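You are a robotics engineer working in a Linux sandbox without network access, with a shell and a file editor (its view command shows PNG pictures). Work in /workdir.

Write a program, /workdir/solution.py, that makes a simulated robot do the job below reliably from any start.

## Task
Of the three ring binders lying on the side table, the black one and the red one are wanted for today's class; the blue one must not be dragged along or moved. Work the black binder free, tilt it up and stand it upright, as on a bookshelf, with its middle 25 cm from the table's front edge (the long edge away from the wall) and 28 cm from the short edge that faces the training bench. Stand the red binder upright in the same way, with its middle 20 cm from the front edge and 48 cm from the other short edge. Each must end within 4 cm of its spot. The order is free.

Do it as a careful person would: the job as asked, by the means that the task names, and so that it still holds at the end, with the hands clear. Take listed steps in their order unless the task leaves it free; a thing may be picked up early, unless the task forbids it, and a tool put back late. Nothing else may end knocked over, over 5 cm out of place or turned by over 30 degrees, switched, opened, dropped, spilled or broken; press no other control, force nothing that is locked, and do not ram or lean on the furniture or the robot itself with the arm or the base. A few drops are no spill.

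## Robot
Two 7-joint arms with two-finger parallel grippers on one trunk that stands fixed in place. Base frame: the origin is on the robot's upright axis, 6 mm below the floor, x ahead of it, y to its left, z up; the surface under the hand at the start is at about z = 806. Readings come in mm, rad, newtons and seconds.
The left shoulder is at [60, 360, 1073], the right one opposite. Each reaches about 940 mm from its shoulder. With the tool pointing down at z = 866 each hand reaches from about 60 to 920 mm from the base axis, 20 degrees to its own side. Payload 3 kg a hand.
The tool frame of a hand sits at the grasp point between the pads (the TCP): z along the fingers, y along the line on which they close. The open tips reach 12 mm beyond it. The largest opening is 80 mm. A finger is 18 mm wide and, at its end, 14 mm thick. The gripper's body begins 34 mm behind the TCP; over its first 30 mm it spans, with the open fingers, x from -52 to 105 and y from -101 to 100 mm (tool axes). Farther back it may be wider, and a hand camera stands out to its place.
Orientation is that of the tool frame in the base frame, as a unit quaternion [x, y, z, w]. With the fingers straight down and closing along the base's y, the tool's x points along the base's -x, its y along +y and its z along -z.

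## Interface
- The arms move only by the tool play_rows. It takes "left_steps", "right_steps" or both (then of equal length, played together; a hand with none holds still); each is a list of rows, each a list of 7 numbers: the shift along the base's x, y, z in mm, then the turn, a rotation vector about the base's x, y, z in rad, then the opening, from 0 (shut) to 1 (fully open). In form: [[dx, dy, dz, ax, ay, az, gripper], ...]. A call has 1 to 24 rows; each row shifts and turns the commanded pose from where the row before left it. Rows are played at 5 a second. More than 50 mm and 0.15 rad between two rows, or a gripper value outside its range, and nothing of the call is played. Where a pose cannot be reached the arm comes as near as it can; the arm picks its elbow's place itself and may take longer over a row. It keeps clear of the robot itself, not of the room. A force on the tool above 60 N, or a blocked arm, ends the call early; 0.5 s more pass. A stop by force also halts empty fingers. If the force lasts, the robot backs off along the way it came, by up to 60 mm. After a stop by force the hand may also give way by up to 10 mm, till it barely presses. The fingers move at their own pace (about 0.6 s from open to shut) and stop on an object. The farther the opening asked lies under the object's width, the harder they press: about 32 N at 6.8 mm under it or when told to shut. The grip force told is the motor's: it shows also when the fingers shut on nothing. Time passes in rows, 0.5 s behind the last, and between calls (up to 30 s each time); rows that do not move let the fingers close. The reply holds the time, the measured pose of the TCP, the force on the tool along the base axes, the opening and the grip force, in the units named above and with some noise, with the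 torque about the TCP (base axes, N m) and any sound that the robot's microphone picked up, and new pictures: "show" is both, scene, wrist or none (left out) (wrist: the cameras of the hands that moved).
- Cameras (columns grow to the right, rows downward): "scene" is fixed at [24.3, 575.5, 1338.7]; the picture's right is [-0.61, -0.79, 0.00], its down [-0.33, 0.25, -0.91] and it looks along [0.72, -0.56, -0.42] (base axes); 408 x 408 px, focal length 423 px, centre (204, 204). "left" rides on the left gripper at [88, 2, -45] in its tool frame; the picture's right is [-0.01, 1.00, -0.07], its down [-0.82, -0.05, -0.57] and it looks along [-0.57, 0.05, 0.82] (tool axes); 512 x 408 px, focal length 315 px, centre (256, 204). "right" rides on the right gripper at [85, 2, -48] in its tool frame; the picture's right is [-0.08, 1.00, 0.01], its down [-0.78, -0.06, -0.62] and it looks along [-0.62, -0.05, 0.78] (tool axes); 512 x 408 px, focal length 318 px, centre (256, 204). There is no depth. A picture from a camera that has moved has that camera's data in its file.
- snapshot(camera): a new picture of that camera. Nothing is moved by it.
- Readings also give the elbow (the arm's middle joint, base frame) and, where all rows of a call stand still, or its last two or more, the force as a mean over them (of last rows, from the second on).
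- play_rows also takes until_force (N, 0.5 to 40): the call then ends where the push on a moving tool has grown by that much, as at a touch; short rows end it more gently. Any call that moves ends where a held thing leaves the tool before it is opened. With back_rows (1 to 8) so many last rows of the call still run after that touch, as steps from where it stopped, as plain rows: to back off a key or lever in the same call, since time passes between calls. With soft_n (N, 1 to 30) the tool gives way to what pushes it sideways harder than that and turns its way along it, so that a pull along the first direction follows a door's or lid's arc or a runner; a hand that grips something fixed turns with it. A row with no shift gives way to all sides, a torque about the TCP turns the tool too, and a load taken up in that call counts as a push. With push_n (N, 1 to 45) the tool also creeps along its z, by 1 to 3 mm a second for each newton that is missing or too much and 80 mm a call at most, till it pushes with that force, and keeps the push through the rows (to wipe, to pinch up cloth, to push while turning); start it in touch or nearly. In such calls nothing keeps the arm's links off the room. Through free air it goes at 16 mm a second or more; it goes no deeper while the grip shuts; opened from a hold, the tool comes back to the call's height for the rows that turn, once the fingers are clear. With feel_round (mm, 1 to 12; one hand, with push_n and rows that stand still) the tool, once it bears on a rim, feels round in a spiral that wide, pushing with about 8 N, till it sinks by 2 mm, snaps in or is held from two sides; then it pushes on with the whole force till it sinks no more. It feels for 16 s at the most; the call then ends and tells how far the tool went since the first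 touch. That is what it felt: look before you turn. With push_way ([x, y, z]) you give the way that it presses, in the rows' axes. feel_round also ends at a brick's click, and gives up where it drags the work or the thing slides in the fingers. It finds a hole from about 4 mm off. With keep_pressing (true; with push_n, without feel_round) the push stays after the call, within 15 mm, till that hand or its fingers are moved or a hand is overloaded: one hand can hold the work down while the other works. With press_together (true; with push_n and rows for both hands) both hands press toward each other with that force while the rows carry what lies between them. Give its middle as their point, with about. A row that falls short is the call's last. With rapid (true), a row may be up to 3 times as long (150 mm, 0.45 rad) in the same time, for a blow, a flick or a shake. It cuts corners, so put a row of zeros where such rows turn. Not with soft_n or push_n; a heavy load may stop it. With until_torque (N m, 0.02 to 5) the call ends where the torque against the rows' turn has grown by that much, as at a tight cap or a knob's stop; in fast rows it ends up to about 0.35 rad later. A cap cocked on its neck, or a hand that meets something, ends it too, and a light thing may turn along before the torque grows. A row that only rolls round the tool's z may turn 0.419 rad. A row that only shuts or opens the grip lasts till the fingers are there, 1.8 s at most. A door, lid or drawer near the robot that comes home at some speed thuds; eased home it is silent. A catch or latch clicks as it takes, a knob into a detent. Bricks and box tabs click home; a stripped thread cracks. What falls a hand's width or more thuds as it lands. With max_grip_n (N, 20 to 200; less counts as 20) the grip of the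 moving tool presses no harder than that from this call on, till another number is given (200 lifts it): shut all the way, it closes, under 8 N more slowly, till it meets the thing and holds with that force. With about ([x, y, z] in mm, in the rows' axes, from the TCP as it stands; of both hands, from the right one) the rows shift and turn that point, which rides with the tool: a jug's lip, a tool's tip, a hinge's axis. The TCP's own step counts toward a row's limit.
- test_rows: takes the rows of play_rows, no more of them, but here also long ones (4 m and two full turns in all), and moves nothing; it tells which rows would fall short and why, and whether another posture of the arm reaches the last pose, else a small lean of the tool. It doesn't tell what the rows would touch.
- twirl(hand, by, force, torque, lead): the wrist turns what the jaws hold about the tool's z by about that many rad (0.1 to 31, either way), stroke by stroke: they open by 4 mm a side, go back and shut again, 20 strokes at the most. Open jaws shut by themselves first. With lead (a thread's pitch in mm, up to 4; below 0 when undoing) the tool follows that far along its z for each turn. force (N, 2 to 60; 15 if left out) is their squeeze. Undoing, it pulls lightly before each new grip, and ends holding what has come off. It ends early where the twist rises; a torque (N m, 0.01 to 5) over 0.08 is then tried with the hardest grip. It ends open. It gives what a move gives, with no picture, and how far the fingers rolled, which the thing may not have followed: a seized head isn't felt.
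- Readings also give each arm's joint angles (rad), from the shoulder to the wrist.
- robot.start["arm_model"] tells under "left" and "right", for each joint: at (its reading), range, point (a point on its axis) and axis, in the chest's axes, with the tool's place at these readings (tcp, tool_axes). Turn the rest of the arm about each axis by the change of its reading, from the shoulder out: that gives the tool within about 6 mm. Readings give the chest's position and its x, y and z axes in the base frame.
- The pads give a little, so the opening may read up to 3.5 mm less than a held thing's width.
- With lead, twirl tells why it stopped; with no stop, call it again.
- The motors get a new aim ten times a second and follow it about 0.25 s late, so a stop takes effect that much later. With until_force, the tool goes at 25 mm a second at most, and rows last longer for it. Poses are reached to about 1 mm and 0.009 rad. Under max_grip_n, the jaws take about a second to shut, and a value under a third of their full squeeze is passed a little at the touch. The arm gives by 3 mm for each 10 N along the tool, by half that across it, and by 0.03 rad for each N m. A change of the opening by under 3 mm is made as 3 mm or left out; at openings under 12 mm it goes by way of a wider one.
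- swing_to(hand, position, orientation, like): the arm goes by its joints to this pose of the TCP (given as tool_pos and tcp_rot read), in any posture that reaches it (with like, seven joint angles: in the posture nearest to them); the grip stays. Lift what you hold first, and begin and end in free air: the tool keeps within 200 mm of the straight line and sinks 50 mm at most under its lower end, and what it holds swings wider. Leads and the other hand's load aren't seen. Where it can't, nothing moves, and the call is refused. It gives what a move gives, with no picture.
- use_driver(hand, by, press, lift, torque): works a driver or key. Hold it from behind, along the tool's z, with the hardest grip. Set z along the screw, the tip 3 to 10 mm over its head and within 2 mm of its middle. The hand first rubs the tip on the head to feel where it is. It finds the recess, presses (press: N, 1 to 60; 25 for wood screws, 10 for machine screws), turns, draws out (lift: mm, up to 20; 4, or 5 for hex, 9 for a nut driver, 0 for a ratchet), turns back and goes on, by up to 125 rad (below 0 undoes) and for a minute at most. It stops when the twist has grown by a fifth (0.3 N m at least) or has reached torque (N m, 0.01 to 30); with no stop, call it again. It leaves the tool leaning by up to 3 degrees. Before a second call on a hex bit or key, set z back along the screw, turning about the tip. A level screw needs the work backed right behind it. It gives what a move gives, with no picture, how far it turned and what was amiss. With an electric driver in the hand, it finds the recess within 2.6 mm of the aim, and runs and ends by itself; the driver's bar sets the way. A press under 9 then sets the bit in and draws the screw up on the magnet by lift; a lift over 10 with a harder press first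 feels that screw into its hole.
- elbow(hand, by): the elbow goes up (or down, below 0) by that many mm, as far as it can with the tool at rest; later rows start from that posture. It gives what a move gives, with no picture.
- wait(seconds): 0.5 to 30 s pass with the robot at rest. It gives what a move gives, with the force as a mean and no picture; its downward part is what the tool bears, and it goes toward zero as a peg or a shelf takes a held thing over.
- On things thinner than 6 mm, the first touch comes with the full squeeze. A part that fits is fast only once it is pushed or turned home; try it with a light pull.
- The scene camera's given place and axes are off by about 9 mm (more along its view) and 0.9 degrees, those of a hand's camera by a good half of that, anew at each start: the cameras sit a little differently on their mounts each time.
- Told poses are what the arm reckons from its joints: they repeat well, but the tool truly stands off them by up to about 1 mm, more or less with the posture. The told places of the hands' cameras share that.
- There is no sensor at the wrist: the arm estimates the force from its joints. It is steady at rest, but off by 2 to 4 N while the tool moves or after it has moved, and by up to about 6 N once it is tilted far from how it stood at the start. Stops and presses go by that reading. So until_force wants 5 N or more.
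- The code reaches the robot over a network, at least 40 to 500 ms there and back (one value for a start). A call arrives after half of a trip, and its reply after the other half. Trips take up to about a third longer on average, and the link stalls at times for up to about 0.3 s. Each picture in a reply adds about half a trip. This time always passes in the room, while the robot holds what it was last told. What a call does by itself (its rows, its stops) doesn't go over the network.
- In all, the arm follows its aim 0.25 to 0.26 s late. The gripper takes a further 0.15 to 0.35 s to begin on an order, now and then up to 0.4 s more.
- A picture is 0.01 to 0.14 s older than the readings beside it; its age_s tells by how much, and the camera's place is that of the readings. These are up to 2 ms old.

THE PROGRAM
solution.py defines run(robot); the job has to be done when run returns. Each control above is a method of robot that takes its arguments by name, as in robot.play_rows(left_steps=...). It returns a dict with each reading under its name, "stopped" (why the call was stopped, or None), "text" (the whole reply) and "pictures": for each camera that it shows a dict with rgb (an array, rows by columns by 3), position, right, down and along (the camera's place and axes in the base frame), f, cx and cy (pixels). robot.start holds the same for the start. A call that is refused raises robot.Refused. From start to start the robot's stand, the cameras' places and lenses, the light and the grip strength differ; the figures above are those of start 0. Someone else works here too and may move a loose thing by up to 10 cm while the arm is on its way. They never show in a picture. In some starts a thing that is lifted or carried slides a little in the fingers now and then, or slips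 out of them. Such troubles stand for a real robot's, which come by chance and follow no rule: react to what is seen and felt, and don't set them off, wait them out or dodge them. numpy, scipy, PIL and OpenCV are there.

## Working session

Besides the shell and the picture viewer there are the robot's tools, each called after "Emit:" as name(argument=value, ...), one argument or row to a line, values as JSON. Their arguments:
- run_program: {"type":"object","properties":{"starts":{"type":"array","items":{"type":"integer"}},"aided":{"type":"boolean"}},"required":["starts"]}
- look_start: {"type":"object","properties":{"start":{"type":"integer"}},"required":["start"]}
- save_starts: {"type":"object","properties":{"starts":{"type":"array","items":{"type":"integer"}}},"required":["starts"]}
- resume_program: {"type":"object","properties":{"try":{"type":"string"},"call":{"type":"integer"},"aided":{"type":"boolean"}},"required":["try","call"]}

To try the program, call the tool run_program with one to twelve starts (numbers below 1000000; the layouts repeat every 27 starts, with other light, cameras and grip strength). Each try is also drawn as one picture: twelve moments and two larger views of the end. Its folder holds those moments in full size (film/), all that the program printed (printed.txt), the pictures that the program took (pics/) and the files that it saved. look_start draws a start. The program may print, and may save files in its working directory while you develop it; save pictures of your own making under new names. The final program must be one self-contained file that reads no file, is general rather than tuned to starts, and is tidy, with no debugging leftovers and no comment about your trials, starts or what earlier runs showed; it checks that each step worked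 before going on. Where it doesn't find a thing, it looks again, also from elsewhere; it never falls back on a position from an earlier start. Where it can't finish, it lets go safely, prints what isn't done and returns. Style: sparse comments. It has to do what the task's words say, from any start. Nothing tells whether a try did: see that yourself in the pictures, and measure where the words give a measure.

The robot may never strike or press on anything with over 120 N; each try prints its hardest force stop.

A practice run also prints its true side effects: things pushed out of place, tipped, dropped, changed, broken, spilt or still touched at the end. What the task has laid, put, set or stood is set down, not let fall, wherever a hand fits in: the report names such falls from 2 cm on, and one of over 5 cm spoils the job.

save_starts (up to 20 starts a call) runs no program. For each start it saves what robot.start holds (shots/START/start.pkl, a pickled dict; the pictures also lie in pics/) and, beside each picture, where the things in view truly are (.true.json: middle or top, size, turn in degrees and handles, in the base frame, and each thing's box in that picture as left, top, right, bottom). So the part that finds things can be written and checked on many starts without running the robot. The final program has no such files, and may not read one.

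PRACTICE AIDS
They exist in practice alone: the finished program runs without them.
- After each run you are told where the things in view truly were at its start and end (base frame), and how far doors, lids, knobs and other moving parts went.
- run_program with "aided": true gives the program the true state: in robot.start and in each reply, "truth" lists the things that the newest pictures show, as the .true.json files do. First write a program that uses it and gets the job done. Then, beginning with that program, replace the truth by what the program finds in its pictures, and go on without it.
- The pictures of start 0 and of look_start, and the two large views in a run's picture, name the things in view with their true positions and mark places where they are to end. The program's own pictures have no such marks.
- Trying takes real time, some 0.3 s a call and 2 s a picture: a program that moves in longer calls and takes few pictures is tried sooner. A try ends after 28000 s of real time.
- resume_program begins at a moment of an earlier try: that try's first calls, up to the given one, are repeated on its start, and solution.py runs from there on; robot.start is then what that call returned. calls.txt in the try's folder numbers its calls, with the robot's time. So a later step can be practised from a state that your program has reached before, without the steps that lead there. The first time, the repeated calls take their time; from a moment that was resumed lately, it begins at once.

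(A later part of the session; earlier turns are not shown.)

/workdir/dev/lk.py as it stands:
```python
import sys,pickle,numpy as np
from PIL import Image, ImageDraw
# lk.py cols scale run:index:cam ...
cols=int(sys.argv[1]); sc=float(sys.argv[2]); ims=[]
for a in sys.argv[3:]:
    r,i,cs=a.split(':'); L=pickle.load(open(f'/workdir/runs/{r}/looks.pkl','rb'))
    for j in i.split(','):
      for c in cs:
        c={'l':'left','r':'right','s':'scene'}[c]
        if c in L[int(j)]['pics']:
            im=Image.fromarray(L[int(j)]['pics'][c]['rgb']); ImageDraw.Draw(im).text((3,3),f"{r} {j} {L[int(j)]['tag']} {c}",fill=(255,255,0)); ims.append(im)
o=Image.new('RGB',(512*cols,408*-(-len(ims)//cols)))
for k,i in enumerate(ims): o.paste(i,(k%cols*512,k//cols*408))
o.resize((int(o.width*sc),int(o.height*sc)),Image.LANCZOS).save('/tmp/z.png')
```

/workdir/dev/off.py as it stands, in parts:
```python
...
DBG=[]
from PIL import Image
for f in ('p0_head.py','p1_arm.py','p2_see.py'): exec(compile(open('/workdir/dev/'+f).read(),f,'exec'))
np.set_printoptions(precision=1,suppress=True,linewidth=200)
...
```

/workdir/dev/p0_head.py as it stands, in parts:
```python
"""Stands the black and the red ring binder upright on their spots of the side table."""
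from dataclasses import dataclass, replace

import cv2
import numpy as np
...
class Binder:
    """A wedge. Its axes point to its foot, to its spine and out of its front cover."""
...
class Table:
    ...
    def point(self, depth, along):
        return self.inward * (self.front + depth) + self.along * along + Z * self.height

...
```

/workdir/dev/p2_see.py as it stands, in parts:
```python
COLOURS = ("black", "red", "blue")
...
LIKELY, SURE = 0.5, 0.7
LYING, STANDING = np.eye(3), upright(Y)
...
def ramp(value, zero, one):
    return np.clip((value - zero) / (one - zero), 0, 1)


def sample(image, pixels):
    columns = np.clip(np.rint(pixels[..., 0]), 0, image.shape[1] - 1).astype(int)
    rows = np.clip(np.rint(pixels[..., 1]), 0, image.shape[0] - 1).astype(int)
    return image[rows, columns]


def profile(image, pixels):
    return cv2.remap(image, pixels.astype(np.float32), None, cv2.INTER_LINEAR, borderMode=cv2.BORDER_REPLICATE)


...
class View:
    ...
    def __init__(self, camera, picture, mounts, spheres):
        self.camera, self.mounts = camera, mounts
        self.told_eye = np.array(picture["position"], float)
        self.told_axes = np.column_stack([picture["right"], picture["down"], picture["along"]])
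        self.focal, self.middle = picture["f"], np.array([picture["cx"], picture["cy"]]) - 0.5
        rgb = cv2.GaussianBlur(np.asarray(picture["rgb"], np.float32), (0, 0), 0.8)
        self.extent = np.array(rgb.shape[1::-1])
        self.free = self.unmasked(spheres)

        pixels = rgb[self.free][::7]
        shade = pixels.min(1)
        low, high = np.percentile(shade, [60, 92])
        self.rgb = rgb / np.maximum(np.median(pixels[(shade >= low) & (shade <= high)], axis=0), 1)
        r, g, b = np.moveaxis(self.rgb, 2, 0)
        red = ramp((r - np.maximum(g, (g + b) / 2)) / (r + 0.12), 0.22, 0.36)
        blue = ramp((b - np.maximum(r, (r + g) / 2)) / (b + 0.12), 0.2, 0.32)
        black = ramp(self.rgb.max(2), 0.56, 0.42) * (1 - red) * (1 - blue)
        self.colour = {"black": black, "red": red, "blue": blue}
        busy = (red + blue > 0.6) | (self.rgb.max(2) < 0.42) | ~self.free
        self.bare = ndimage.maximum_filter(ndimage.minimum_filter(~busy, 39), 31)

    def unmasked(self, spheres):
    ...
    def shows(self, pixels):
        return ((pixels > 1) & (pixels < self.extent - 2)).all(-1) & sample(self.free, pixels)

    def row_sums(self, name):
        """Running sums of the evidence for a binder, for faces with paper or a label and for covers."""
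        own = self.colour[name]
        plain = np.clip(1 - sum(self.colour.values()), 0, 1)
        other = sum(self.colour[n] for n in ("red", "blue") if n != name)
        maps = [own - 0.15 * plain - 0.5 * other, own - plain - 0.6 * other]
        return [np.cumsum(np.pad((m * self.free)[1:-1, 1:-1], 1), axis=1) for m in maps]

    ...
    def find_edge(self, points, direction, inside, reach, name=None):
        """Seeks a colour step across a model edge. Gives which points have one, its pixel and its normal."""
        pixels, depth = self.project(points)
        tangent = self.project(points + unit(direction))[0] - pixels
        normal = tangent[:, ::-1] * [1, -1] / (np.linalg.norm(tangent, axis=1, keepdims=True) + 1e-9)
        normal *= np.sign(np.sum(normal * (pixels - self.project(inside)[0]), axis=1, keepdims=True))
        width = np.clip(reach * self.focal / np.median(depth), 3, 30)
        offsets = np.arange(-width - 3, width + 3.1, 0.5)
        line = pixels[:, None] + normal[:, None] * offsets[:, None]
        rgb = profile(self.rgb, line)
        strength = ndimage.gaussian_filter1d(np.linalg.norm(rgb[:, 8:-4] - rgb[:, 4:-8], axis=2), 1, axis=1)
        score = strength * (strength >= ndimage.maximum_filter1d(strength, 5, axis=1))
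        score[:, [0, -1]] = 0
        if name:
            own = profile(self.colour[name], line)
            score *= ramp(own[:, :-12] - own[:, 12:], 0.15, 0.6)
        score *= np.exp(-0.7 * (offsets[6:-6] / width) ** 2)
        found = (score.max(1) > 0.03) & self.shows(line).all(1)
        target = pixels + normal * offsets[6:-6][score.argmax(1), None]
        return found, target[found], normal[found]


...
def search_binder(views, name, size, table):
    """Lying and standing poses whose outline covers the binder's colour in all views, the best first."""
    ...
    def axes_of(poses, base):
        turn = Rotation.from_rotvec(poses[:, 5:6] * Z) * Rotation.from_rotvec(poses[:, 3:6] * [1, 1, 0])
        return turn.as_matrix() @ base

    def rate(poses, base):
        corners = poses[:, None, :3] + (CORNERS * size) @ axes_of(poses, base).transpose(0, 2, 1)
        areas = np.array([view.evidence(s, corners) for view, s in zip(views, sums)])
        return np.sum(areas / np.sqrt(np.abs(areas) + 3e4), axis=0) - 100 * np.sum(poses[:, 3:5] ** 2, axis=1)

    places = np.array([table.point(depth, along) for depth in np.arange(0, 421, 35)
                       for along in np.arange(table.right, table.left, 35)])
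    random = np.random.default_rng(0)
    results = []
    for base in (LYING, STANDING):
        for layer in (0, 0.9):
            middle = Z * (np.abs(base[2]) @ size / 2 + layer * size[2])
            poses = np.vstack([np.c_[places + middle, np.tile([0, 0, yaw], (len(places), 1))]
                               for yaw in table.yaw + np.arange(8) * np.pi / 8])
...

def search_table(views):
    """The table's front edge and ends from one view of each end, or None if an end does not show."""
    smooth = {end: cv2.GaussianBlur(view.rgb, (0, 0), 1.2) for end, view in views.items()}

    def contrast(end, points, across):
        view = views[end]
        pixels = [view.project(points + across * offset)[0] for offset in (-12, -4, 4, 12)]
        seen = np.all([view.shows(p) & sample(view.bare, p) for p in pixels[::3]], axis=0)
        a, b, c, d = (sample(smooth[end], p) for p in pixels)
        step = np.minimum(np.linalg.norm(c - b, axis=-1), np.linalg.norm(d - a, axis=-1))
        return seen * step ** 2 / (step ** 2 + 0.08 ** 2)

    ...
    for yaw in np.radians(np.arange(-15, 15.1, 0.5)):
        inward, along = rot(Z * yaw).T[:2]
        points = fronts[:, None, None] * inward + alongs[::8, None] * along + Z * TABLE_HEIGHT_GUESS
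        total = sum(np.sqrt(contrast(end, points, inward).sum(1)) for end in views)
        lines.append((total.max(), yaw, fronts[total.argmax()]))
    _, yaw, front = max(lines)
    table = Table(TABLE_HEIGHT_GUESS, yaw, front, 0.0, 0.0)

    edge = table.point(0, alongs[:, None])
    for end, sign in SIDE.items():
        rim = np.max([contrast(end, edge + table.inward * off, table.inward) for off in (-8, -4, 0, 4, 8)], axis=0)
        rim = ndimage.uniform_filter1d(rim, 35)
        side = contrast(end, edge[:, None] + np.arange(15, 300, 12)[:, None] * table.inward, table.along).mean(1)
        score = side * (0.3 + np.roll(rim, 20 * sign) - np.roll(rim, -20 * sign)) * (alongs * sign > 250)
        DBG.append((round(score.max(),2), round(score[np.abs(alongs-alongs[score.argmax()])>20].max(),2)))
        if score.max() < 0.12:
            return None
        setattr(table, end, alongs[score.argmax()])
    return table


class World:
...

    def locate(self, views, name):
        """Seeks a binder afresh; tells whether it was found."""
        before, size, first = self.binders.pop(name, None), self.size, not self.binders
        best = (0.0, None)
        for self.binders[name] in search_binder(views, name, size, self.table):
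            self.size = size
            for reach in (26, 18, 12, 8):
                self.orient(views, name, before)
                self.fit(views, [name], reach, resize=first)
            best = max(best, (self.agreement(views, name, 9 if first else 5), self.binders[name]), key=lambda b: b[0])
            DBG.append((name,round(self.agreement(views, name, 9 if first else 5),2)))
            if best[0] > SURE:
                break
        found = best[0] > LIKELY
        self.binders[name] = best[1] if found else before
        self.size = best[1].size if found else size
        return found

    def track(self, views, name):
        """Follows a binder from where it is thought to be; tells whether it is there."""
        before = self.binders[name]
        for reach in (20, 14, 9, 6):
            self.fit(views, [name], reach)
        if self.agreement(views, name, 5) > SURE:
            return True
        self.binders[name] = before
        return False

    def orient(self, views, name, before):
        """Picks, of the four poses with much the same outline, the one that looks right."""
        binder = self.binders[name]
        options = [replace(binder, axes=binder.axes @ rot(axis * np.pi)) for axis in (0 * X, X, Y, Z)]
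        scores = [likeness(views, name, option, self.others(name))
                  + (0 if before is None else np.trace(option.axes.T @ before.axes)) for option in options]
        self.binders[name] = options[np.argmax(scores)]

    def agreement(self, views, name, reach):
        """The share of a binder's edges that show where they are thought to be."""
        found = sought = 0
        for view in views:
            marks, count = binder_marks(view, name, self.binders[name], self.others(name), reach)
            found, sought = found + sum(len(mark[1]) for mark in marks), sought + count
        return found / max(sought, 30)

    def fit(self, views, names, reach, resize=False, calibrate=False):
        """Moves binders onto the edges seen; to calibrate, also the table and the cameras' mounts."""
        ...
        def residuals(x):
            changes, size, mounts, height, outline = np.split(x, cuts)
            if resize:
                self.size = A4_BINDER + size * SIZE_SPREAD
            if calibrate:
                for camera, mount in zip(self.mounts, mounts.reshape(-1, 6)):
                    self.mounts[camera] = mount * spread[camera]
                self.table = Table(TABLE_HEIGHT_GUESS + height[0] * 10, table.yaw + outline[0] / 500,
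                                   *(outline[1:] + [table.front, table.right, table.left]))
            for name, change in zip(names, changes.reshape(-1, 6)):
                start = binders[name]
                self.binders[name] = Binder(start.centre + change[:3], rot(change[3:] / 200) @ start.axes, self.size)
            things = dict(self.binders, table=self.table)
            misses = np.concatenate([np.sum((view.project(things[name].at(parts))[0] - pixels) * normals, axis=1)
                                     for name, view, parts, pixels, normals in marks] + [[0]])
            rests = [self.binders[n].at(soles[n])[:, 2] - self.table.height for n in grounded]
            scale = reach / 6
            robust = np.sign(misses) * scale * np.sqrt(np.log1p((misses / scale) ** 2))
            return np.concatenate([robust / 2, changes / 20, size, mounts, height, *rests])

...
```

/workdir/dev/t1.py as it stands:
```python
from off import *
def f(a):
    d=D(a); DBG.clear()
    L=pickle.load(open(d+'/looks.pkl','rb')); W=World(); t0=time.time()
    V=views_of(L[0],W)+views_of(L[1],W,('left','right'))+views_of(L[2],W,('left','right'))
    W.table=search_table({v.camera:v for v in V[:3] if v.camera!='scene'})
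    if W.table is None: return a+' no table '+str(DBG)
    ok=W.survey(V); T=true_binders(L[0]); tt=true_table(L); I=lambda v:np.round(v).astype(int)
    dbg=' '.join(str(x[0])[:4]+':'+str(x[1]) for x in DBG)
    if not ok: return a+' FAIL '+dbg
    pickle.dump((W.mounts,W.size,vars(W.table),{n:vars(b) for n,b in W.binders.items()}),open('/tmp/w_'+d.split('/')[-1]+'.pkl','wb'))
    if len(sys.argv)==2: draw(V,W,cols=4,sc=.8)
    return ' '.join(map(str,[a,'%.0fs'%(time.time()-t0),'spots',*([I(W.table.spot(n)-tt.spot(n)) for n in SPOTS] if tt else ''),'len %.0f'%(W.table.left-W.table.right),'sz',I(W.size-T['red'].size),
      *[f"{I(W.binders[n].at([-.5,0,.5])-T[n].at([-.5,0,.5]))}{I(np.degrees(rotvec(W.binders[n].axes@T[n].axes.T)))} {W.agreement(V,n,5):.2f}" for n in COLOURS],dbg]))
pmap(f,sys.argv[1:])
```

View /tmp/z.png

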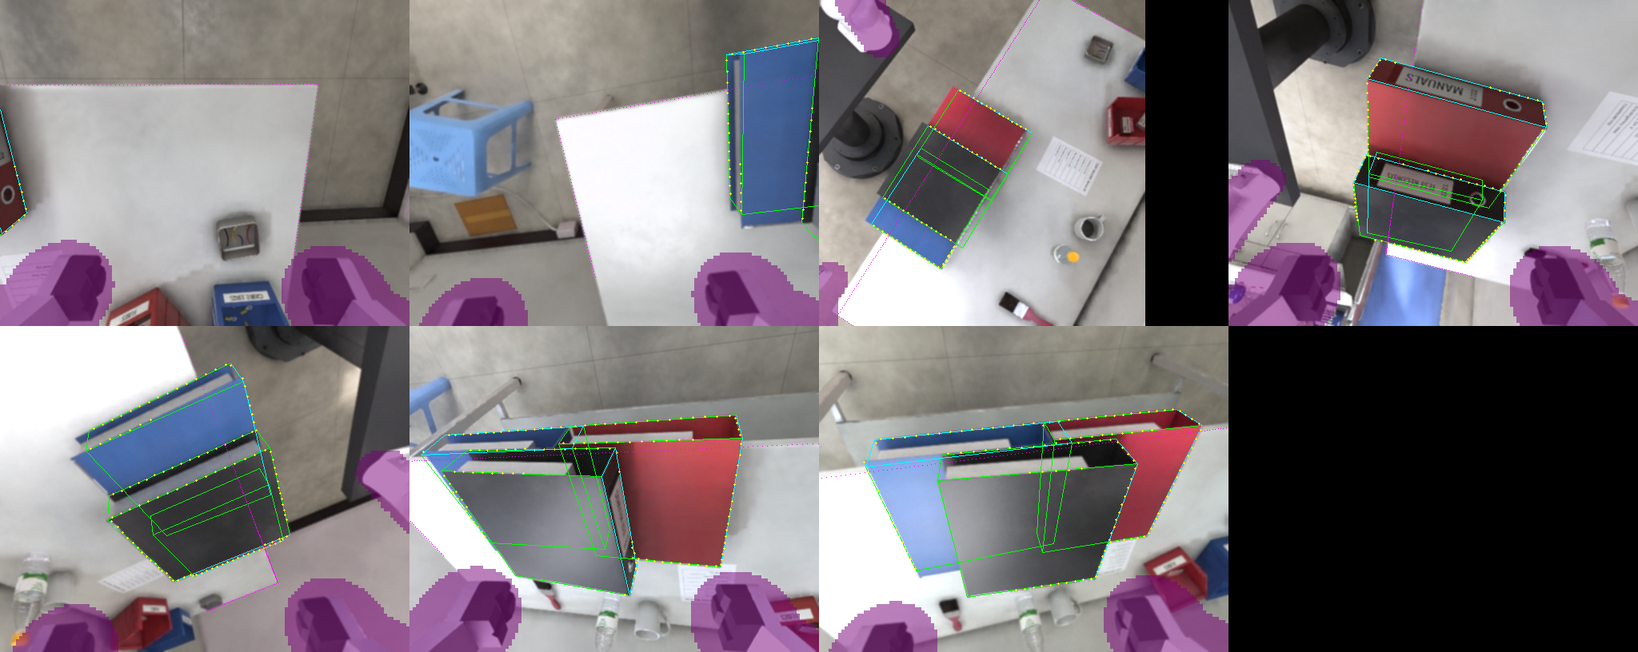

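```bash
cd /workdir/dev && python3 - <<'EOF'
s=open('p2_see.py').read()
def rep(a,b):
    global s
    assert s.count(a)==1,(a,s.count(a))
    s=s.replace(a,b)
rep('''        busy = (red + blue > 0.6) | (self.rgb.max(2) < 0.42) | ~self.free
        self.bare = ndimage.maximum_filter(ndimage.minimum_filter(~busy, 39), 31)
''','''        self.vivid = np.maximum(red, blue)
        self.bare = ndimage.minimum_filter((self.vivid < 0.6) & (self.rgb.max(2) > 0.38) & self.free, 9)
''')
rep("(r + 0.12)","(np.minimum(r, 0.9) + 0.12)"); rep("(b + 0.12)","(np.minimum(b, 0.9) + 0.12)")
rep('''        plain = np.clip(1 - sum(self.colour.values()), 0, 1)
''','''        plain = (1 - self.vivid) * ramp(self.rgb.max(2), 0.45, 0.85)
''')
rep('''            score *= ramp(own[:, :-12] - own[:, 12:], 0.15, 0.6)
''','''            leaving = own[:, :-12] - own[:, 12:]
            if name == "black":
                # Gloss can turn it grey; it still stays darker than the table, and colourless.
                vivid, light = profile(self.vivid, line), rgb.sum(2)
                darker = ramp(light[:, 12:] / (light[:, :-12] + 0.3), 1.05, 1.25)
                leaving = np.maximum(leaving, 0.45 * (np.maximum(darker, vivid[:, 12:]) - vivid[:, :-12]))
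            score *= ramp(leaving, 0.15, 0.6)
''')
rep('''    def contrast(end, points, across):
''','''    def contrast(end, points, across, anywhere=False):
''')
rep("view.shows(p) & sample(view.bare, p) for p","view.shows(p) & (sample(view.bare, p) | anywhere) for p")
rep('''        side = contrast(end, edge[:, None] + np.arange(15, 300, 12)[:, None] * table.inward, table.along).mean(1)
''','''        side = contrast(end, edge[:, None] + depths * table.inward, table.along, anywhere=True).mean(1)
''')
rep("    edge = table.point(0, alongs[:, None])\n","    edge, depths = table.point(0, alongs[:, None]), np.arange(15, 300, 12)[:, None]\n")
a=s.index("    places = np.array([table.point(depth, along) for depth"); b=s.index("def search_table")
s=s[:a]+'''    places = np.array([table.point(depth, along) for depth in np.arange(10, 420, 40)
                       for along in np.arange(table.right, table.left, 40)])
    seeds = []
    for base, layer in product((LYING, STANDING), (0, 0.95)):
        middle = Z * (np.abs(base[2]) @ size * 0.49 + layer * size[2] - 3)
        poses = np.vstack([np.c_[places + middle, np.tile([0, 0, yaw], (len(places), 1))]
                           for yaw in table.yaw + np.arange(8) * np.pi / 8])
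        scores = rate(poses, base)
        for _ in range(5):
            seed = poses[scores.argmax()]
            seeds.append((scores.max(), seed, base, layer))
            apart = np.hypot(np.linalg.norm(poses[:, :3] - seed[:3], axis=1), 260 * np.sin(poses[:, 5] - seed[5]))
            scores[apart < 220] = -np.inf

    random = np.random.default_rng(0)
    results = []
    for _, best, base, layer in sorted(seeds, key=lambda seed: -seed[0])[:14]:
        spread = np.array([20, 20, 3 + 4 * layer, 0.01 + 0.03 * layer, 0.005 + 0.02 * layer, 0.13])
        for _ in range(10):
            trials = best + random.normal(size=(120, 6)) * spread
            best, spread = trials[np.argsort(rate(trials, base))[-10:]].mean(0), spread * 0.8
        results.append((rate(best[None], base)[0], Binder(best[:3], axes_of(best[None], base)[0], size)))
    return [binder for _, binder in sorted(results, key=lambda result: -result[0])]


'''+s[b:]
a=s.index("    def locate(self"); b=s.index("    def track(self")
s=s[:a]+'''    def locate(self, views, name):
        """Seeks a binder afresh; tells whether it was found."""
        before, size, first = self.binders.pop(name, None), self.size, not self.binders

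        def refined(binder, reaches):
            self.binders[name], self.size = binder, binder.size
            for reach in reaches[:-1]:
                self.orient(views, name, before)
                self.fit(views, [name], reach, resize=first)
            return self.agreement(views, name, reaches[-1]), self.binders[name]

        options = search_binder(views, name, size, self.table) + [before] * (before is not None)
        for reaches, count in (((20,), 6), ((26, 18, 12), 3), ((12, 9, 9 if first else 6), 1)):
            rated = sorted((refined(binder, reaches) for binder in options), key=lambda result: -result[0])
            options = [binder for _, binder in rated[:count]]
            DBG.append((name,','.join('%d'%(100*r[0]) for r in rated[:4]))) if count<4 else 0
        found = rated[0][0] > LIKELY
        self.binders[name], self.size = (options[0], options[0].size) if found else (before, size)
        return found

'''+s[b:]
open('p2_see.py','w').write(s)
h=open('p0_head.py').read()
h=h.replace("from dataclasses import dataclass, replace\n","from dataclasses import dataclass, replace\nfrom itertools import product\n")
open('p0_head.py','w').write(h)
t=open('t1.py').read()
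t=t.replace("for n in COLOURS],dbg","for n in COLOURS[:2]],I(W.binders['blue'].centre-T['blue'].centre),'%.1f'%(W.binders['blue'].axes[:,1]@T['blue'].axes[:,1]),dbg")
open('t1.py','w').write(t)
EOF
export OMP_NUM_THREADS=1 OPENBLAS_NUM_THREADS=1; time python3 t1.py $(seq 27 64)
```

```text
27 25s spots [2 1 2] [-1 -5  2] len 1495 sz [-3 -1 -3] [-1 -1  1][0 0 0] 0.88 [ 0 -2  0][0 0 0] 0.66 [-2 -2  7] 1.0 0.96:0.53 1.03:0.41 blac:88,84,37,31 blac:72,68,28 red:71,71,25,22 red:51,50,16 blue:94,94,71,43 blue:93,93,66
28 24s spots [3 2 4] [ 0 -6  4] len 1492 sz [-3 -1 -3] [ 1 -2  1][0 0 0] 0.84 [ 2 -1  1][0 0 0] 0.84 [ 0 -1  3] 1.0 1.18:0.34 1.24:0.33 blac:85,85,84,35 blac:80,79,77 red:76,76,46,18 red:68,68,39 blue:92,92,74,59 blue:92,92,69
29 25s spots [-4  2  3] [ 1 -2  3] len 1495 sz [-3  0 -3] [0 1 0][0 0 0] 0.92 [2 1 0][0 0 0] 0.86 [-1 -2  7] 1.0 0.93:0.46 1.02:0.34 blac:94,93,32,31 blac:92,91,23 red:85,83,64,51 red:74,73,52 blue:95,94,77,74 blue:95,95,66
30 24s spots [3 1 0] [-1 -3  0] len 1497 sz [-3  0 -3] [ 1  0 -2][0 0 0] 0.95 [ 1  0 -2][0 0 0] 0.91 [-1  0 -1] 1.0 0.95:0.39 1.11:0.24 blac:94,88,59,41 blac:83,82,82 red:89,89,89,65 red:89,89,89 blue:94,92,80,43 blue:93,92,66
31 24s spots [0 6 5] [ 0 -2  5] len 1492 sz [-5 -1 -3] [2 0 1][0 0 0] 0.87 [ 133 -180    3][ 0  0 91] 0.64 [ 0  0 10] 1.0 1.1:0.25 1.18:0.39 blac:88,83,34,27 blac:79,76,29 red:85,85,70,65 red:61,59,59 blue:73,72,70,68 blue:73,73,69
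32 24s spots [3 3 7] [-3 -5  7] len 1493 sz [-49  44  -6] [ 161 -143    2][-1 -1 90] 0.85 [  0 -23   2][-1  0  0] 0.69 [-2  1 11] 0.0 1.11:0.31 1.05:0.47 blac:80,79,43,33 blac:67,64,57 red:78,78,69,34 red:67,66,66 blue:90,89,78,77 blue:87,86,72
33 24s spots [5 2 2] [-2 -3  2] len 1497 sz [-2  0 -3] [ 0 -1 -1][0 0 1] 0.90 [ 0 -1 -1][0 0 0] 0.86 [ 0 -1  6] 1.0 0.95:0.44 1.0:0.28 blac:86,85,35,33 blac:80,79,31 red:80,80,72,71 red:78,78,67 blue:92,91,89,89 blue:89,78,77
34 24s spots [-3  2  3] [ 3 -2  3] len 1495 sz [-3  0 -3] [ 1 -1  0][0 0 0] 0.89 [1 2 0][0 0 0] 0.88 [-1 -1  1] 1.0 1.02:0.4 0.93:0.27 blac:93,89,42,27 blac:87,81,56 red:89,87,65,64 red:87,87,62 blue:82,82,78,41 blue:82,82,67
35 25s spots [1 2 1] [-3 -4  1] len 1494 sz [-4 -2 -2] [ 0 -2 -1][0 0 1] 0.92 [ 0 -1 -1][0 0 0] 0.74 [-2 -1  0] 1.0 1.15:0.32 1.04:0.36 blac:82,79,37,33 blac:71,67,34 red:71,71,60,26 red:69,69,58 blue:93,93,63,53 blue:92,92,56
36 25s spots [0 2 5] [-1 -5  5] len 1493 sz [-4 -1 -2] [ 0 -2  2][0 0 0] 0.86 [ 0 -2  3][0 0 0] 0.91 [-2 -2  4] 1.0 1.07:0.33 0.91:0.28 blac:85,85,38,27 blac:84,78,33 red:81,23,19,18 red:67,17,16 blue:90,60,45,26 blue:86,44,41
37 24s spots [-2  4  6] [-1 -2  6] len 1494 sz [-4 -3 -2] [ 0 -2  4][0 0 0] 0.91 [1 0 4][0 0 0] 0.85 [-2 -1  5] 1.0 1.15:0.27 1.25:0.41 blac:93,90,60,40 blac:88,86,84 red:85,61,61,44 red:83,53,52 blue:91,91,75,39 blue:87,87,66
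38 24s spots [0 2 7] [ 2 -3  7] len 1494 sz [-31  31  -6] [ 166 -133   -8][ 0 -7 90] 0.86 [ 167 -133    2][ 0  0 90] 0.81 [-1  0  5] 0.0 1.08:0.14 1.23:0.29 blac:91,91,90,35 blac:84,80,80 red:89,88,81,70 red:73,72,72 blue:89,72,61,54 blue:87,72,70
39 25s spots [0 3 3] [ 2 -4  3] len 1493 sz [-32  30  -4] [ 159 -130  -80][-122 -130   -8] 0.79 [  2 -16  -1][0 0 0] 0.64 [0 2 1] 0.0 0.98:0.28 1.17:0.35 blac:79,78,75,37 blac:72,72,72 red:81,79,67,63 red:56,44,43 blue:91,86,62,38 blue:76,74,63
40 25s spots [2 4 4] [ 1 -3  4] len 1493 sz [-5 -1 -2] [ 1 -1  2][0 0 0] 0.89 [ 128 -184    2][ 0  0 90] 0.61 [-12  17   3] 0.0 1.05:0.31 0.88:0.28 blac:89,65,38,35 blac:88,60,33 red:67,66,63,36 red:54,45,44 blue:73,71,71,36 blue:69,68,68
41 FAIL 1.15:0.31 1.12:0.35 blac:78,76,29,24 blac:76,70,25 red:71,59,58,38 red:42,41,34
42 25s spots [-2  2 -1] [ 1 -1 -1] len 1497 sz [-32  30  -6] [ 166 -133  -14][ 1 -7 90] 0.85 [ 168 -132   -6][ 0  0 90] 0.75 [ 0  1 -3] 0.0 0.77:0.57 1.08:0.29 blac:86,81,34,30 blac:71,71,26 red:83,83,66,66 red:68,67,56 blue:88,85,72,50 blue:81,81,71
43 25s spots [  -5 -134    4] [-4 -5  4] len 1630 sz [-3 -1 -3] [ 0 -3  2][0 0 1] 0.86 [ 0 -2  1][0 0 1] 0.67 [-2  0  3] 1.0 1.15:0.31 0.58:0.42 blac:86,82,53,33 blac:82,78,51 red:59,55,50,43 red:55,52,47 blue:84,84,83,76 blue:81,81,81
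44 24s spots [5 0 1] [ 0 -5  1] len 1495 sz [-4  0 -2] [-1 -2 -1][0 0 0] 0.82 [-1 -2  0][0 0 0] 0.83 [-3 -1  1] 1.0 0.95:0.3 1.18:0.37 blac:83,83,36,29 blac:81,79,34 red:84,83,76,27 red:83,83,69 blue:90,90,73,64 blue:86,86,85
45 24s spots [-4  1  7] [ 0 -2  7] len 1497 sz [ 1  3 -1] [-2 -1  7][0 0 0] 0.92 [-1 -1  6][0 0 0] 0.75 [-1 -7 12] 1.0 1.08:0.28 0.84:0.47 blac:90,88,46,31 blac:86,80,38 red:67,43,38,21 red:66,42,32 blue:90,89,47,40 blue:86,85,45
46 24s spots [4 2 5] [ 0 -5  5] len 1494 sz [-4 -1 -3] [ 1 -1  4][0 0 0] 0.92 [1 0 2][0 0 0] 0.84 [-1 -1  4] 1.0 0.97:0.43 0.66:0.41 blac:93,91,35,31 blac:92,87,33 red:83,82,66,48 red:69,68,51 blue:85,83,78,43 blue:86,85,70
47 FAIL 0.91:0.2 1.17:0.39 blac:90,88,85,43 blac:82,78,77 red:64,61,61,57 red:34,27,24
48 24s spots [ 1  3 -1] [-3 -2 -1] len 1495 sz [-4 -1 -3] [-1 -1 -3][0 0 0] 0.86 [ 0  0 -3][0 0 0] 0.89 [-2 -1 -2] 1.0 0.91:0.28 0.46:0.46 blac:87,85,62,37 blac:82,81,75 red:87,86,67,62 red:55,54,52 blue:74,73,70,62 blue:73,73,71
49 23s spots [  -9 -133    3] [ 0 -2  3] len 1632 sz [-4 -1 -3] [ 0 -1  0][0 0 0] 0.93 [0 0 0][0 0 0] 0.82 [-1  0  2] 1.0 1.14:0.33 0.59:0.37 blac:95,89,33,33 blac:86,82,24 red:73,73,60,55 red:72,72,58 blue:97,96,73,55 blue:97,97,68
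50 24s spots [ 3 -1  3] [-2 -5  3] len 1496 sz [-2  0 -4] [ 1 -1 -1][0 0 0] 0.77 [ 2 -1  0][0 0 0] 0.75 [ 0 -1  1] 1.0 1.11:0.26 0.94:0.29 blac:79,79,75,29 blac:76,76,72 red:75,70,67,61 red:74,74,59 blue:79,76,75,55 blue:75,75,71
51 25s spots [4 1 1] [-5 -4  1] len 1494 sz [-4 -2 -2] [ 0 -1 -1][0 0 0] 0.82 [0 0 0][0 0 0] 0.88 [-3  0  0] 1.0 1.21:0.26 0.87:0.43 blac:82,81,61,32 blac:77,74,59 red:87,71,65,63 red:68,68,53 blue:91,66,48,37 blue:89,60,45
52 24s spots [0 1 1] [-3 -6  1] len 1494 sz [-4 -1 -4] [ 0 -1 -1][0 0 0] 0.90 [ 1  0 -2][0 0 0] 0.83 [-2 -3  6] 1.0 0.99:0.47 1.08:0.25 blac:81,72,40,25 blac:68,55,34 red:87,87,60,57 red:62,62,50 blue:80,80,75,44 blue:79,79,67
53 24s spots [2 3 0] [-6 -6  0] len 1492 sz [-33  28  -6] [ 145 -154  -15][-1 -7 90] 0.84 [ -1 -16  -4][0 0 0] 0.71 [-1  1 -2] -0.0 1.21:0.3 0.76:0.37 blac:79,77,41,37 blac:67,66,38 red:83,68,60,57 red:58,49,40 blue:95,94,77,76 blue:68,68,50
54 FAIL 0.95:0.2 0.85:0.44 blac:92,91,39,37 blac:91,89,34 red:64,62,47,47 red:45,44,36
55 FAIL 1.12:0.36 1.23:0.41 blac:95,93,39,34 blac:94,89,36 red:64,63,43,43 red:46,46,26
56 25s spots [-4  0  1] [ 0 -2  1] len 1498 sz [-34  34  -4] [ 160 -128   -5][ 0 -1 90] 0.88 [ 164 -128   -2][ 0  0 90] 0.77 [ 1  0 -1] 0.0 1.06:0.41 1.09:0.29 blac:94,92,41,39 blac:89,85,39 red:83,81,63,61 red:75,75,62 blue:94,93,75,75 blue:86,86,74
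57 24s spots [3 3 4] [ 1 -3  4] len 1494 sz [-4  0 -2] [1 1 1][0 0 0] 0.97 [1 1 2][0 0 0] 0.90 [-1  1  3] 1.0 1.02:0.13 1.02:0.26 blac:74,68,33,32 blac:62,47,33 red:88,88,65,28 red:89,89,62 blue:93,93,93,79 blue:93,93,93
58 25s spots [-2  5  4] [-1 -3  4] len 1492 sz [-5 -2 -3] [0 0 1][0 0 0] 0.93 [0 0 2][0 0 0] 0.93 [-2  1  3] 1.0 1.18:0.21 1.16:0.3 blac:93,90,34,32 blac:92,89,32 red:92,92,69,61 red:74,73,52 blue:76,76,66,20 blue:70,69,51
59 25s spots [  -2 -110    3] [-5  0  3] len 1610 sz [-48  47  -7] [ 160 -146   -2][-1 -1 90] 0.86 [ 162 -144   -2][ 0 -1 91] 0.73 [0 2 1] 0.0 1.15:0.33 0.55:0.47 blac:90,90,33,28 blac:87,81,32 red:84,74,66,65 red:58,56,52 blue:87,86,77,75 blue:81,80,71
60 24s spots [2 2 2] [-2 -3  2] len 1496 sz [-3  0 -3] [ 0  0 -1][0 0 0] 0.95 [ 1  0 -1][0 0 0] 0.86 [-2  0  6] 1.0 1.03:0.27 1.02:0.24 blac:87,85,78,31 blac:83,83,79 red:80,80,71,71 red:79,79,66 blue:93,93,91,91 blue:92,92,84
61 24s spots [-4  4  0] [ 2 -1  0] len 1494 sz [-4 -1 -3] [ 0  2 -4][0 0 0] 0.90 [ 2  1 -3][0 0 0] 0.90 [-2 -1  5] 1.0 1.07:0.49 1.1:0.29 blac:85,83,33,27 blac:76,72,29 red:90,90,66,58 red:72,71,43 blue:90,90,79,40 blue:90,90,71
62 24s spots [1 2 1] [-2 -4  1] len 1493 sz [-5 -3  0] [ 0 -2  0][0 0 0] 0.90 [ 1 -1  0][0 0 0] 0.83 [-2 -1  0] 1.0 1.08:0.34 1.02:0.39 blac:92,88,41,34 blac:91,84,36 red:75,56,46,37 red:75,74,49 blue:90,86,70,47 blue:90,90,64
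63 25s spots [-13 -96   4] [-2 -4  4] len 1593 sz [-48  47  -4] [ 141 -152  -74][-139 -112   -2] 0.81 [ 147 -156    0][ 0  0 90] 0.69 [-1  3  2] 0.0 1.09:0.28 0.46:0.45 blac:77,72,35,31 blac:65,63,27 red:71,21,18,8 red:62,20,11 blue:90,87,40,37 blue:82,81,24
64 25s spots [-2  3  4] [-2 -3  4] len 1494 sz [-4 -3 -2] [-1 -3  2][0 0 0] 0.92 [1 0 2][0 0 0] 0.83 [-1 -1  3] 1.0 1.05:0.24 0.96:0.45 blac:88,86,39,33 blac:84,81,37 red:81,56,38,37 red:79,78,47 blue:90,90,71,41 blue:84,84,64
real	7m33.754s
user	14m37.853s
sys	0m0.385s
```

```bash
cd /workdir/dev && python3 lk.py 3 0.9 012_start43:0:r 012_start49:0:r 013_start59:0:r 013_start63:0:r 012_start48:0:r 012_start46:0:r; cp /tmp/z.png /tmp/z1.png; sed -i "s/    if not ok: return a+' FAIL '+dbg/    if not ok:\n        W.binders={n:b for n,b in W.binders.items() if b}; W.binders['red']=T['red']; draw(V,W,cols=4,sc=.8); return a+' FAIL '+dbg+str(W.table)+str(T['red'].bottom)/" t1.py; python3 t1.py 47
```

```text
47 FAIL 0.91:0.2 1.17:0.39 blac:90,88,85,43 blac:82,78,77 red:64,61,61,57 red:34,27,24Table(height=np.float64(786.6807393357852), yaw=np.float64(0.01905869888218005), front=np.float64(545.8199368050578), right=np.float64(-615.3721260856108), left=np.float64(900.4439077919271))804.1224924054585
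```

View /tmp/z1.png

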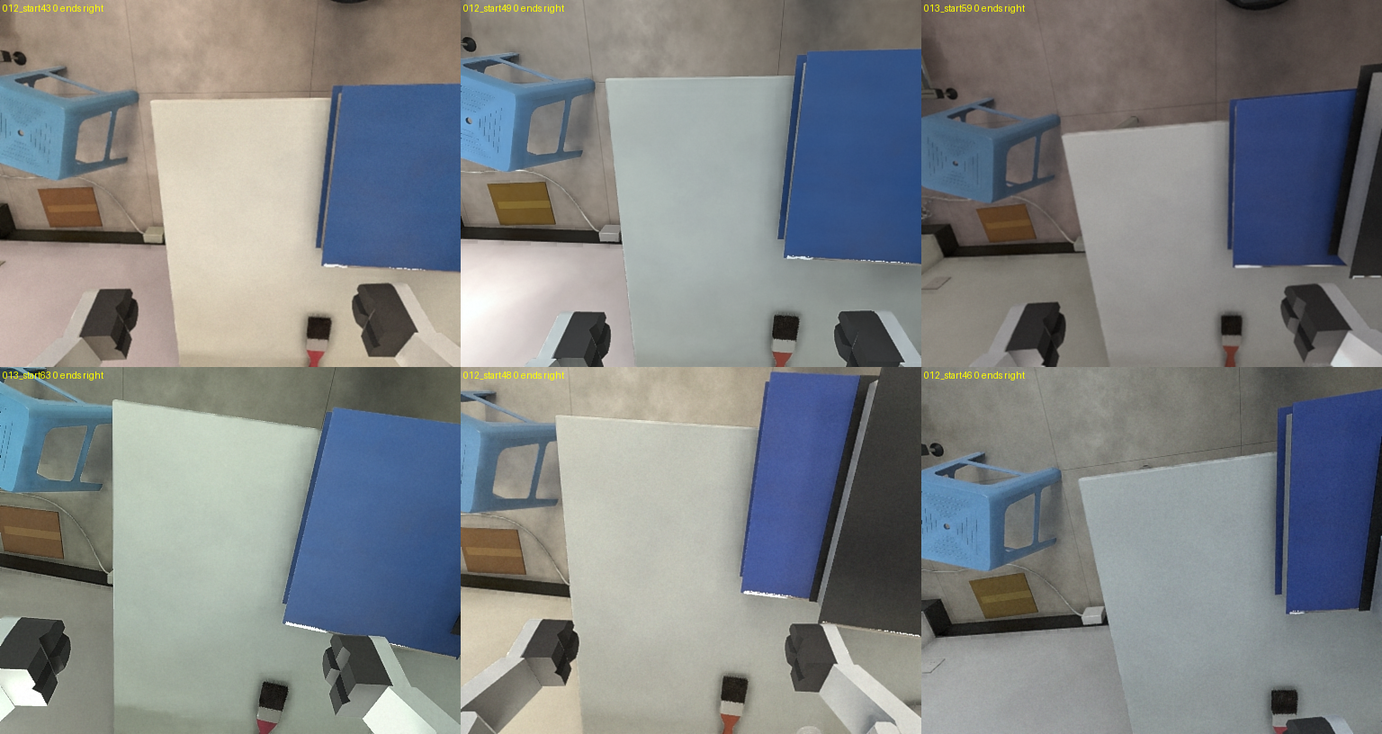

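View /tmp/z.png

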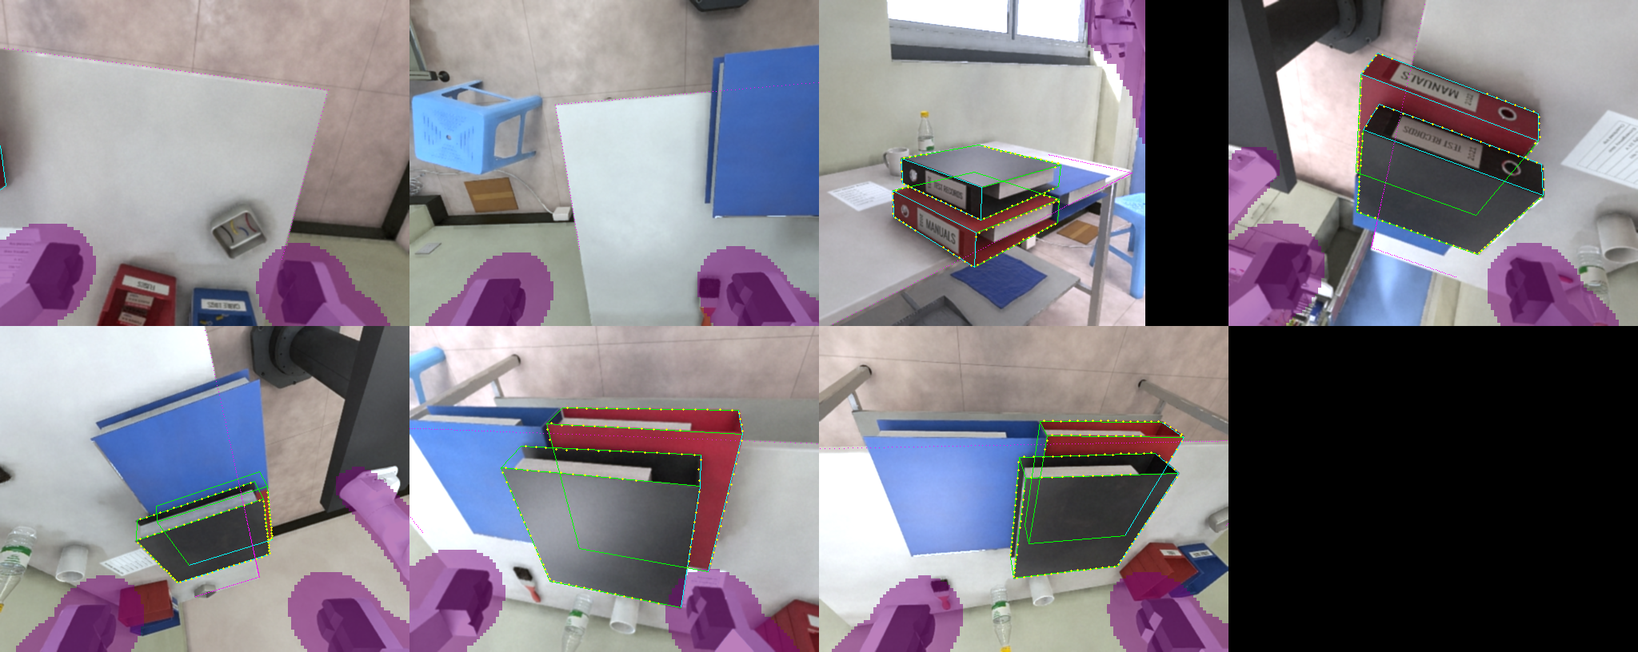

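```bash
cd /workdir/dev && sed -i 's|changes / 20, size, mounts, height, \*rests|changes / 20, size, mounts, height, outline / 20, *rests|' p2_see.py && sed -i "s/dbg=' '.join(str(x\[0\])\[:4\]+':'+str(x\[1\]) for x in DBG)/dbg=' '.join(str(x[0])[:4]+':'+str(x[1]) for x in DBG[:2]+DBG[3::2])/" t1.py; export OMP_NUM_THREADS=1 OPENBLAS_NUM_THREADS=1; time python3 t1.py $(seq 27 64)
```

```text
27 12s spots [2 1 2] [-1 -4  2] len 1495 sz [-3  0 -3] [-1 -1  1][0 0 0] 0.88 [ 0 -2  1][0 0 0] 0.65 [-2 -1  2] 1.0 0.73:0.24 0.78:0.1 blac:74,72,31 red:57,56,24 blue:94,94,66
28 12s spots [4 3 5] [ 0 -6  5] len 1491 sz [-3  0 -4] [ 1 -2  1][0 0 0] 0.84 [ 2 -1  1][0 0 0] 0.83 [ 0 -1  9] 1.0 0.93:0.05 0.96:0.07 blac:80,79,78 red:69,68,48 blue:92,92,69
29 12s spots [-3  2  3] [ 2 -3  3] len 1494 sz [-3  0 -3] [0 0 0][0 0 0] 0.92 [2 1 1][0 0 0] 0.86 [-1 -1  3] 1.0 0.72:0.16 0.81:0.07 blac:92,92,23 red:86,86,69 blue:94,94,67
30 12s spots [3 1 1] [-1 -3  1] len 1496 sz [-4  0 -3] [ 1  0 -2][0 0 0] 0.96 [ 2  1 -2][0 0 0] 0.90 [-1  0  5] 1.0 0.76:0.13 0.9:0.04 blac:83,83,83 red:89,89,65 blue:93,93,68
31 12s spots [0 6 6] [ 0 -2  6] len 1492 sz [-6 -1 -3] [ 1 -1  2][0 0 0] 0.86 [ 1 -1  4][0 0 0] 0.86 [ 0  0 11] 1.0 0.86:0.03 0.88:0.1 blac:79,79,66 red:85,84,63 blue:72,72,68
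32 12s spots [4 4 7] [-2 -5  7] len 1492 sz [-5  0 -3] [1 1 3][0 0 0] 0.91 [ 2 -2  5][0 0 1] 0.83 [-1  0  7] 1.0 0.89:0.05 0.84:0.13 blac:67,64,57 red:85,85,68 blue:87,87,69
33 13s spots [6 2 3] [-1 -3  3] len 1496 sz [-2  0 -3] [ 0 -1 -1][0 0 1] 0.90 [ 0 -1  0][0 0 0] 0.86 [0 0 6] 1.0 0.75:0.16 0.88:0.05 blac:80,80,31 red:78,78,64 blue:89,77,77
34 12s spots [-2  3  3] [ 4 -2  3] len 1494 sz [-3  0 -3] [ 1 -1  0][0 0 0] 0.89 [1 2 1][0 0 0] 0.88 [-1 -1  2] 1.0 0.79:0.13 0.77:0.04 blac:87,87,56 red:87,87,63 blue:83,71,50
35 12s spots [1 2 1] [-4 -4  1] len 1494 sz [-4 -1 -2] [ 0 -2 -1][0 0 1] 0.92 [ 0 -1 -1][0 0 0] 0.73 [-2 -1  0] 1.0 0.9:0.05 0.87:0.08 blac:74,71,33 red:54,46,43 blue:92,92,58
36 12s spots [1 2 5] [ 0 -5  5] len 1493 sz [-4  0 -2] [ 0 -2  2][0 0 0] 0.85 [ 0 -2  3][0 0 0] 0.92 [-2 -2  4] 1.0 0.87:0.05 0.84:0.07 blac:84,84,40 red:79,17,15 blue:89,40,39
37 12s spots [-2  5  7] [-1 -3  7] len 1493 sz [-4 -3 -2] [ 0 -2  5][0 0 0] 0.92 [1 0 5][0 0 0] 0.85 [-2 -1  6] 1.0 0.91:0.03 0.93:0.1 blac:88,87,86 red:83,83,52 blue:87,87,66
38 12s spots [0 3 5] [ 2 -4  5] len 1493 sz [-3  0 -4] [-1  0  2][0 0 0] 0.93 [0 0 3][0 0 0] 0.93 [-2 -1 10] 1.0 0.88:0.01 0.96:0.05 blac:80,80,80 red:92,92,67 blue:82,82,70
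39 12s spots [0 2 2] [ 2 -3  2] len 1494 sz [-4 -1 -2] [ 0  0 -1][0 0 0] 0.88 [1 0 0][0 0 0] 0.89 [-1  0  1] 1.0 0.84:0.06 0.93:0.07 blac:72,72,72 red:87,87,59 blue:77,60,58
40 12s spots [2 5 6] [ 1 -4  6] len 1491 sz [-5 -1 -3] [ 1 -1  2][0 0 0] 0.89 [ 1 -1  3][0 0 0] 0.90 [-1  0  4] 1.0 0.86:0.05 0.84:0.07 blac:88,88,32 red:82,82,82 blue:69,68,68
41 12s spots [0 4 3] [-2 -5  3] len 1491 sz [-4 -2 -3] [ 0 -1  1][0 0 0] 0.91 [ 0 -1  0][0 0 0] 0.83 [-3 -2  7] 1.0 0.91:0.05 0.89:0.09 blac:76,76,24 red:83,83,69 blue:97,96,70
42 12s spots [-2  2  0] [ 2 -1  0] len 1496 sz [-3 -1 -3] [ 1  0 -2][0 0 0] 0.92 [ 1  2 -3][0 0 0] 0.86 [-1 -1 -1] 1.0 0.63:0.27 0.86:0.05 blac:72,71,26 red:86,86,59 blue:83,82,68
43 13s spots [3 3 3] [-5 -5  3] len 1493 sz [-3 -1 -3] [ 0 -3  2][0 0 1] 0.86 [ 0 -2  0][0 0 1] 0.67 [-2  0  2] 1.0 0.83:0.04 0.66:0.16 blac:82,82,82 red:61,38,33 blue:82,82,67
44 11s spots [5 0 2] [ 0 -6  2] len 1494 sz [-4  0 -2] [-1 -2  0][0 0 0] 0.82 [-1 -2  0][0 0 0] 0.84 [-3 -1  2] 1.0 0.65:0.04 0.93:0.08 blac:81,81,28 red:83,70,16 blue:85,85,53
45 13s spots [-4  1  7] [ 1 -2  7] len 1497 sz [ 1  3 -1] [-2 -1  8][0 0 0] 0.92 [-1 -1  6][0 0 0] 0.75 [-1 -7 12] 1.0 0.77:0.04 0.68:0.12 blac:87,86,38 red:66,20,15 blue:84,83,47
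46 12s spots [4 2 6] [ 1 -5  6] len 1493 sz [-3 -1 -3] [ 1 -2  4][0 0 0] 0.93 [ 1 -1  3][0 0 0] 0.84 [-1 -1  5] 1.0 0.83:0.15 0.72:0.09 blac:92,92,33 red:81,81,60 blue:84,84,69
47 12s spots [2 3 4] [ 0 -2  4] len 1495 sz [-3  0 -3] [ 0 -1  2][0 0 0] 0.90 [ 0 -1  1][0 0 0] 0.88 [-1 -1  8] 1.0 0.7:0.03 0.88:0.09 blac:82,82,82 red:78,77,61 blue:92,92,68
48 12s spots [1 3 0] [-3 -2  0] len 1494 sz [-5 -1 -3] [ 0 -1 -3][0 0 0] 0.86 [ 0  0 -3][0 0 0] 0.89 [-2  0 -1] 1.0 0.71:0.05 0.6:0.12 blac:81,81,29 red:86,86,64 blue:73,72,71
49 12s spots [2 6 4] [ 0 -3  4] len 1491 sz [-5 -1 -4] [ 1 -1  1][0 0 0] 0.94 [ 1 -1  1][0 0 0] 0.82 [-1  0  9] 1.0 0.87:0.07 0.63:0.16 blac:87,86,32 red:73,59,59 blue:97,97,68
50 12s spots [ 2 -1  3] [-3 -6  3] len 1496 sz [-2  0 -4] [ 1 -2 -2][0 0 0] 0.76 [ 2 -1 -1][0 0 0] 0.74 [ 0 -2  7] 1.0 0.89:0.04 0.87:0.06 blac:76,76,17 red:75,74,63 blue:77,76,72
51 12s spots [4 2 2] [-5 -5  2] len 1493 sz [-4 -2 -2] [ 0 -1  0][0 0 0] 0.82 [0 0 0][0 0 0] 0.88 [-3  0  1] 1.0 0.93:0.03 0.84:0.09 blac:77,77,74 red:71,59,53 blue:89,61,45
52 12s spots [0 0 1] [-3 -6  1] len 1494 sz [-4 -1 -3] [ 0 -1  0][0 0 0] 0.90 [ 1  0 -1][0 0 0] 0.81 [-2 -2  0] 1.0 0.83:0.18 0.88:0.05 blac:68,66,39 red:80,80,57 blue:80,79,68
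53 12s spots [2 3 0] [-5 -5  0] len 1493 sz [-4 -1 -4] [ 0  0 -3][0 0 0] 0.91 [ 0 -1 -2][0 0 0] 0.92 [-2  1 -1] 1.0 0.94:0.04 0.81:0.08 blac:66,66,50 red:78,58,21 blue:84,84,83
54 12s spots [2 2 0] [ 0 -4  0] len 1494 sz [-4 -2 -3] [ 1 -1 -2][0 0 0] 0.92 [ 3 -2 -2][0 0 0] 0.76 [-2  0 -1] 1.0 0.76:0.03 0.78:0.12 blac:91,91,37 red:67,67,48 blue:94,94,94
55 12s spots [1 2 2] [-2 -3  2] len 1494 sz [-3 -2 -3] [-1 -2  0][0 0 0] 0.93 [ 0  0 -1][0 0 0] 0.75 [-2 -1  0] 1.0 0.87:0.07 0.93:0.1 blac:94,94,36 red:66,66,34 blue:95,94,64
56 12s spots [-4  1  2] [ 1 -3  2] len 1495 sz [-4 -1 -3] [ 1  0 -1][0 0 0] 0.91 [ 2  0 -1][0 0 0] 0.83 [-1 -2  7] 1.0 0.84:0.12 0.87:0.05 blac:85,85,39 red:82,82,67 blue:94,93,68
57 11s spots [3 4 6] [ 2 -3  6] len 1493 sz [-3  1 -3] [1 1 2][0 0 0] 0.97 [1 1 3][0 0 0] 0.89 [-1  0 10] 1.0 0.78:0.04 0.86:0.04 blac:62,51,32 red:89,88,59 blue:93,93,93
58 12s spots [-1  6  6] [-1 -4  6] len 1491 sz [-5 -1 -3] [1 0 2][0 0 0] 0.93 [ 0 -1  3][0 0 0] 0.92 [-2  1 10] 1.0 0.93:0.02 0.86:0.06 blac:93,92,90 red:91,91,66 blue:69,68,58
59 12s spots [2 5 4] [-4 -3  4] len 1492 sz [-4  0 -3] [ 1 -1  0][0 0 0] 0.90 [ 1 -1  2][0 0 1] 0.84 [-2  1  9] 1.0 0.92:0.05 0.72:0.11 blac:82,81,33 red:82,82,69 blue:89,89,66
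60 12s spots [2 2 2] [-2 -2  2] len 1497 sz [-3  0 -3] [ 0  0 -1][0 0 0] 0.95 [ 1  0 -1][0 0 0] 0.86 [-2  0  6] 1.0 0.79:0.05 0.87:0.04 blac:83,83,83 red:80,80,65 blue:92,92,86
61 12s spots [-4  3  0] [ 2 -1  0] len 1495 sz [-4 -1 -3] [ 0  1 -4][0 0 0] 0.89 [ 2  1 -3][0 0 0] 0.90 [-2  0 -1] 1.0 0.89:0.2 0.92:0.05 blac:78,76,29 red:85,85,56 blue:89,89,75
62 12s spots [1 2 1] [-2 -4  1] len 1494 sz [-5 -3 -1] [ 0 -2  0][0 0 0] 0.90 [ 1 -1  0][0 0 0] 0.83 [-2 -1  0] 1.0 0.85:0.07 0.88:0.08 blac:91,91,36 red:76,75,47 blue:90,90,66
63 13s spots [-2  3  4] [-2 -4  4] len 1493 sz [-3 -2 -3] [-2 -2  1][0 0 0] 0.89 [-1 -1  1][0 0 0] 0.74 [-3  0  9] 1.0 0.88:0.05 0.71:0.1 blac:63,62,28 red:66,35,21 blue:86,86,27
64 12s spots [-2  3  4] [-2 -3  4] len 1494 sz [-4 -2 -2] [-1 -3  2][0 0 0] 0.91 [0 0 2][0 0 0] 0.83 [-1 -1  3] 1.0 0.83:0.03 0.61:0.14 blac:84,84,35 red:79,79,47 blue:83,83,65
real	3m49.666s
user	7m32.894s
sys	0m0.335s
```

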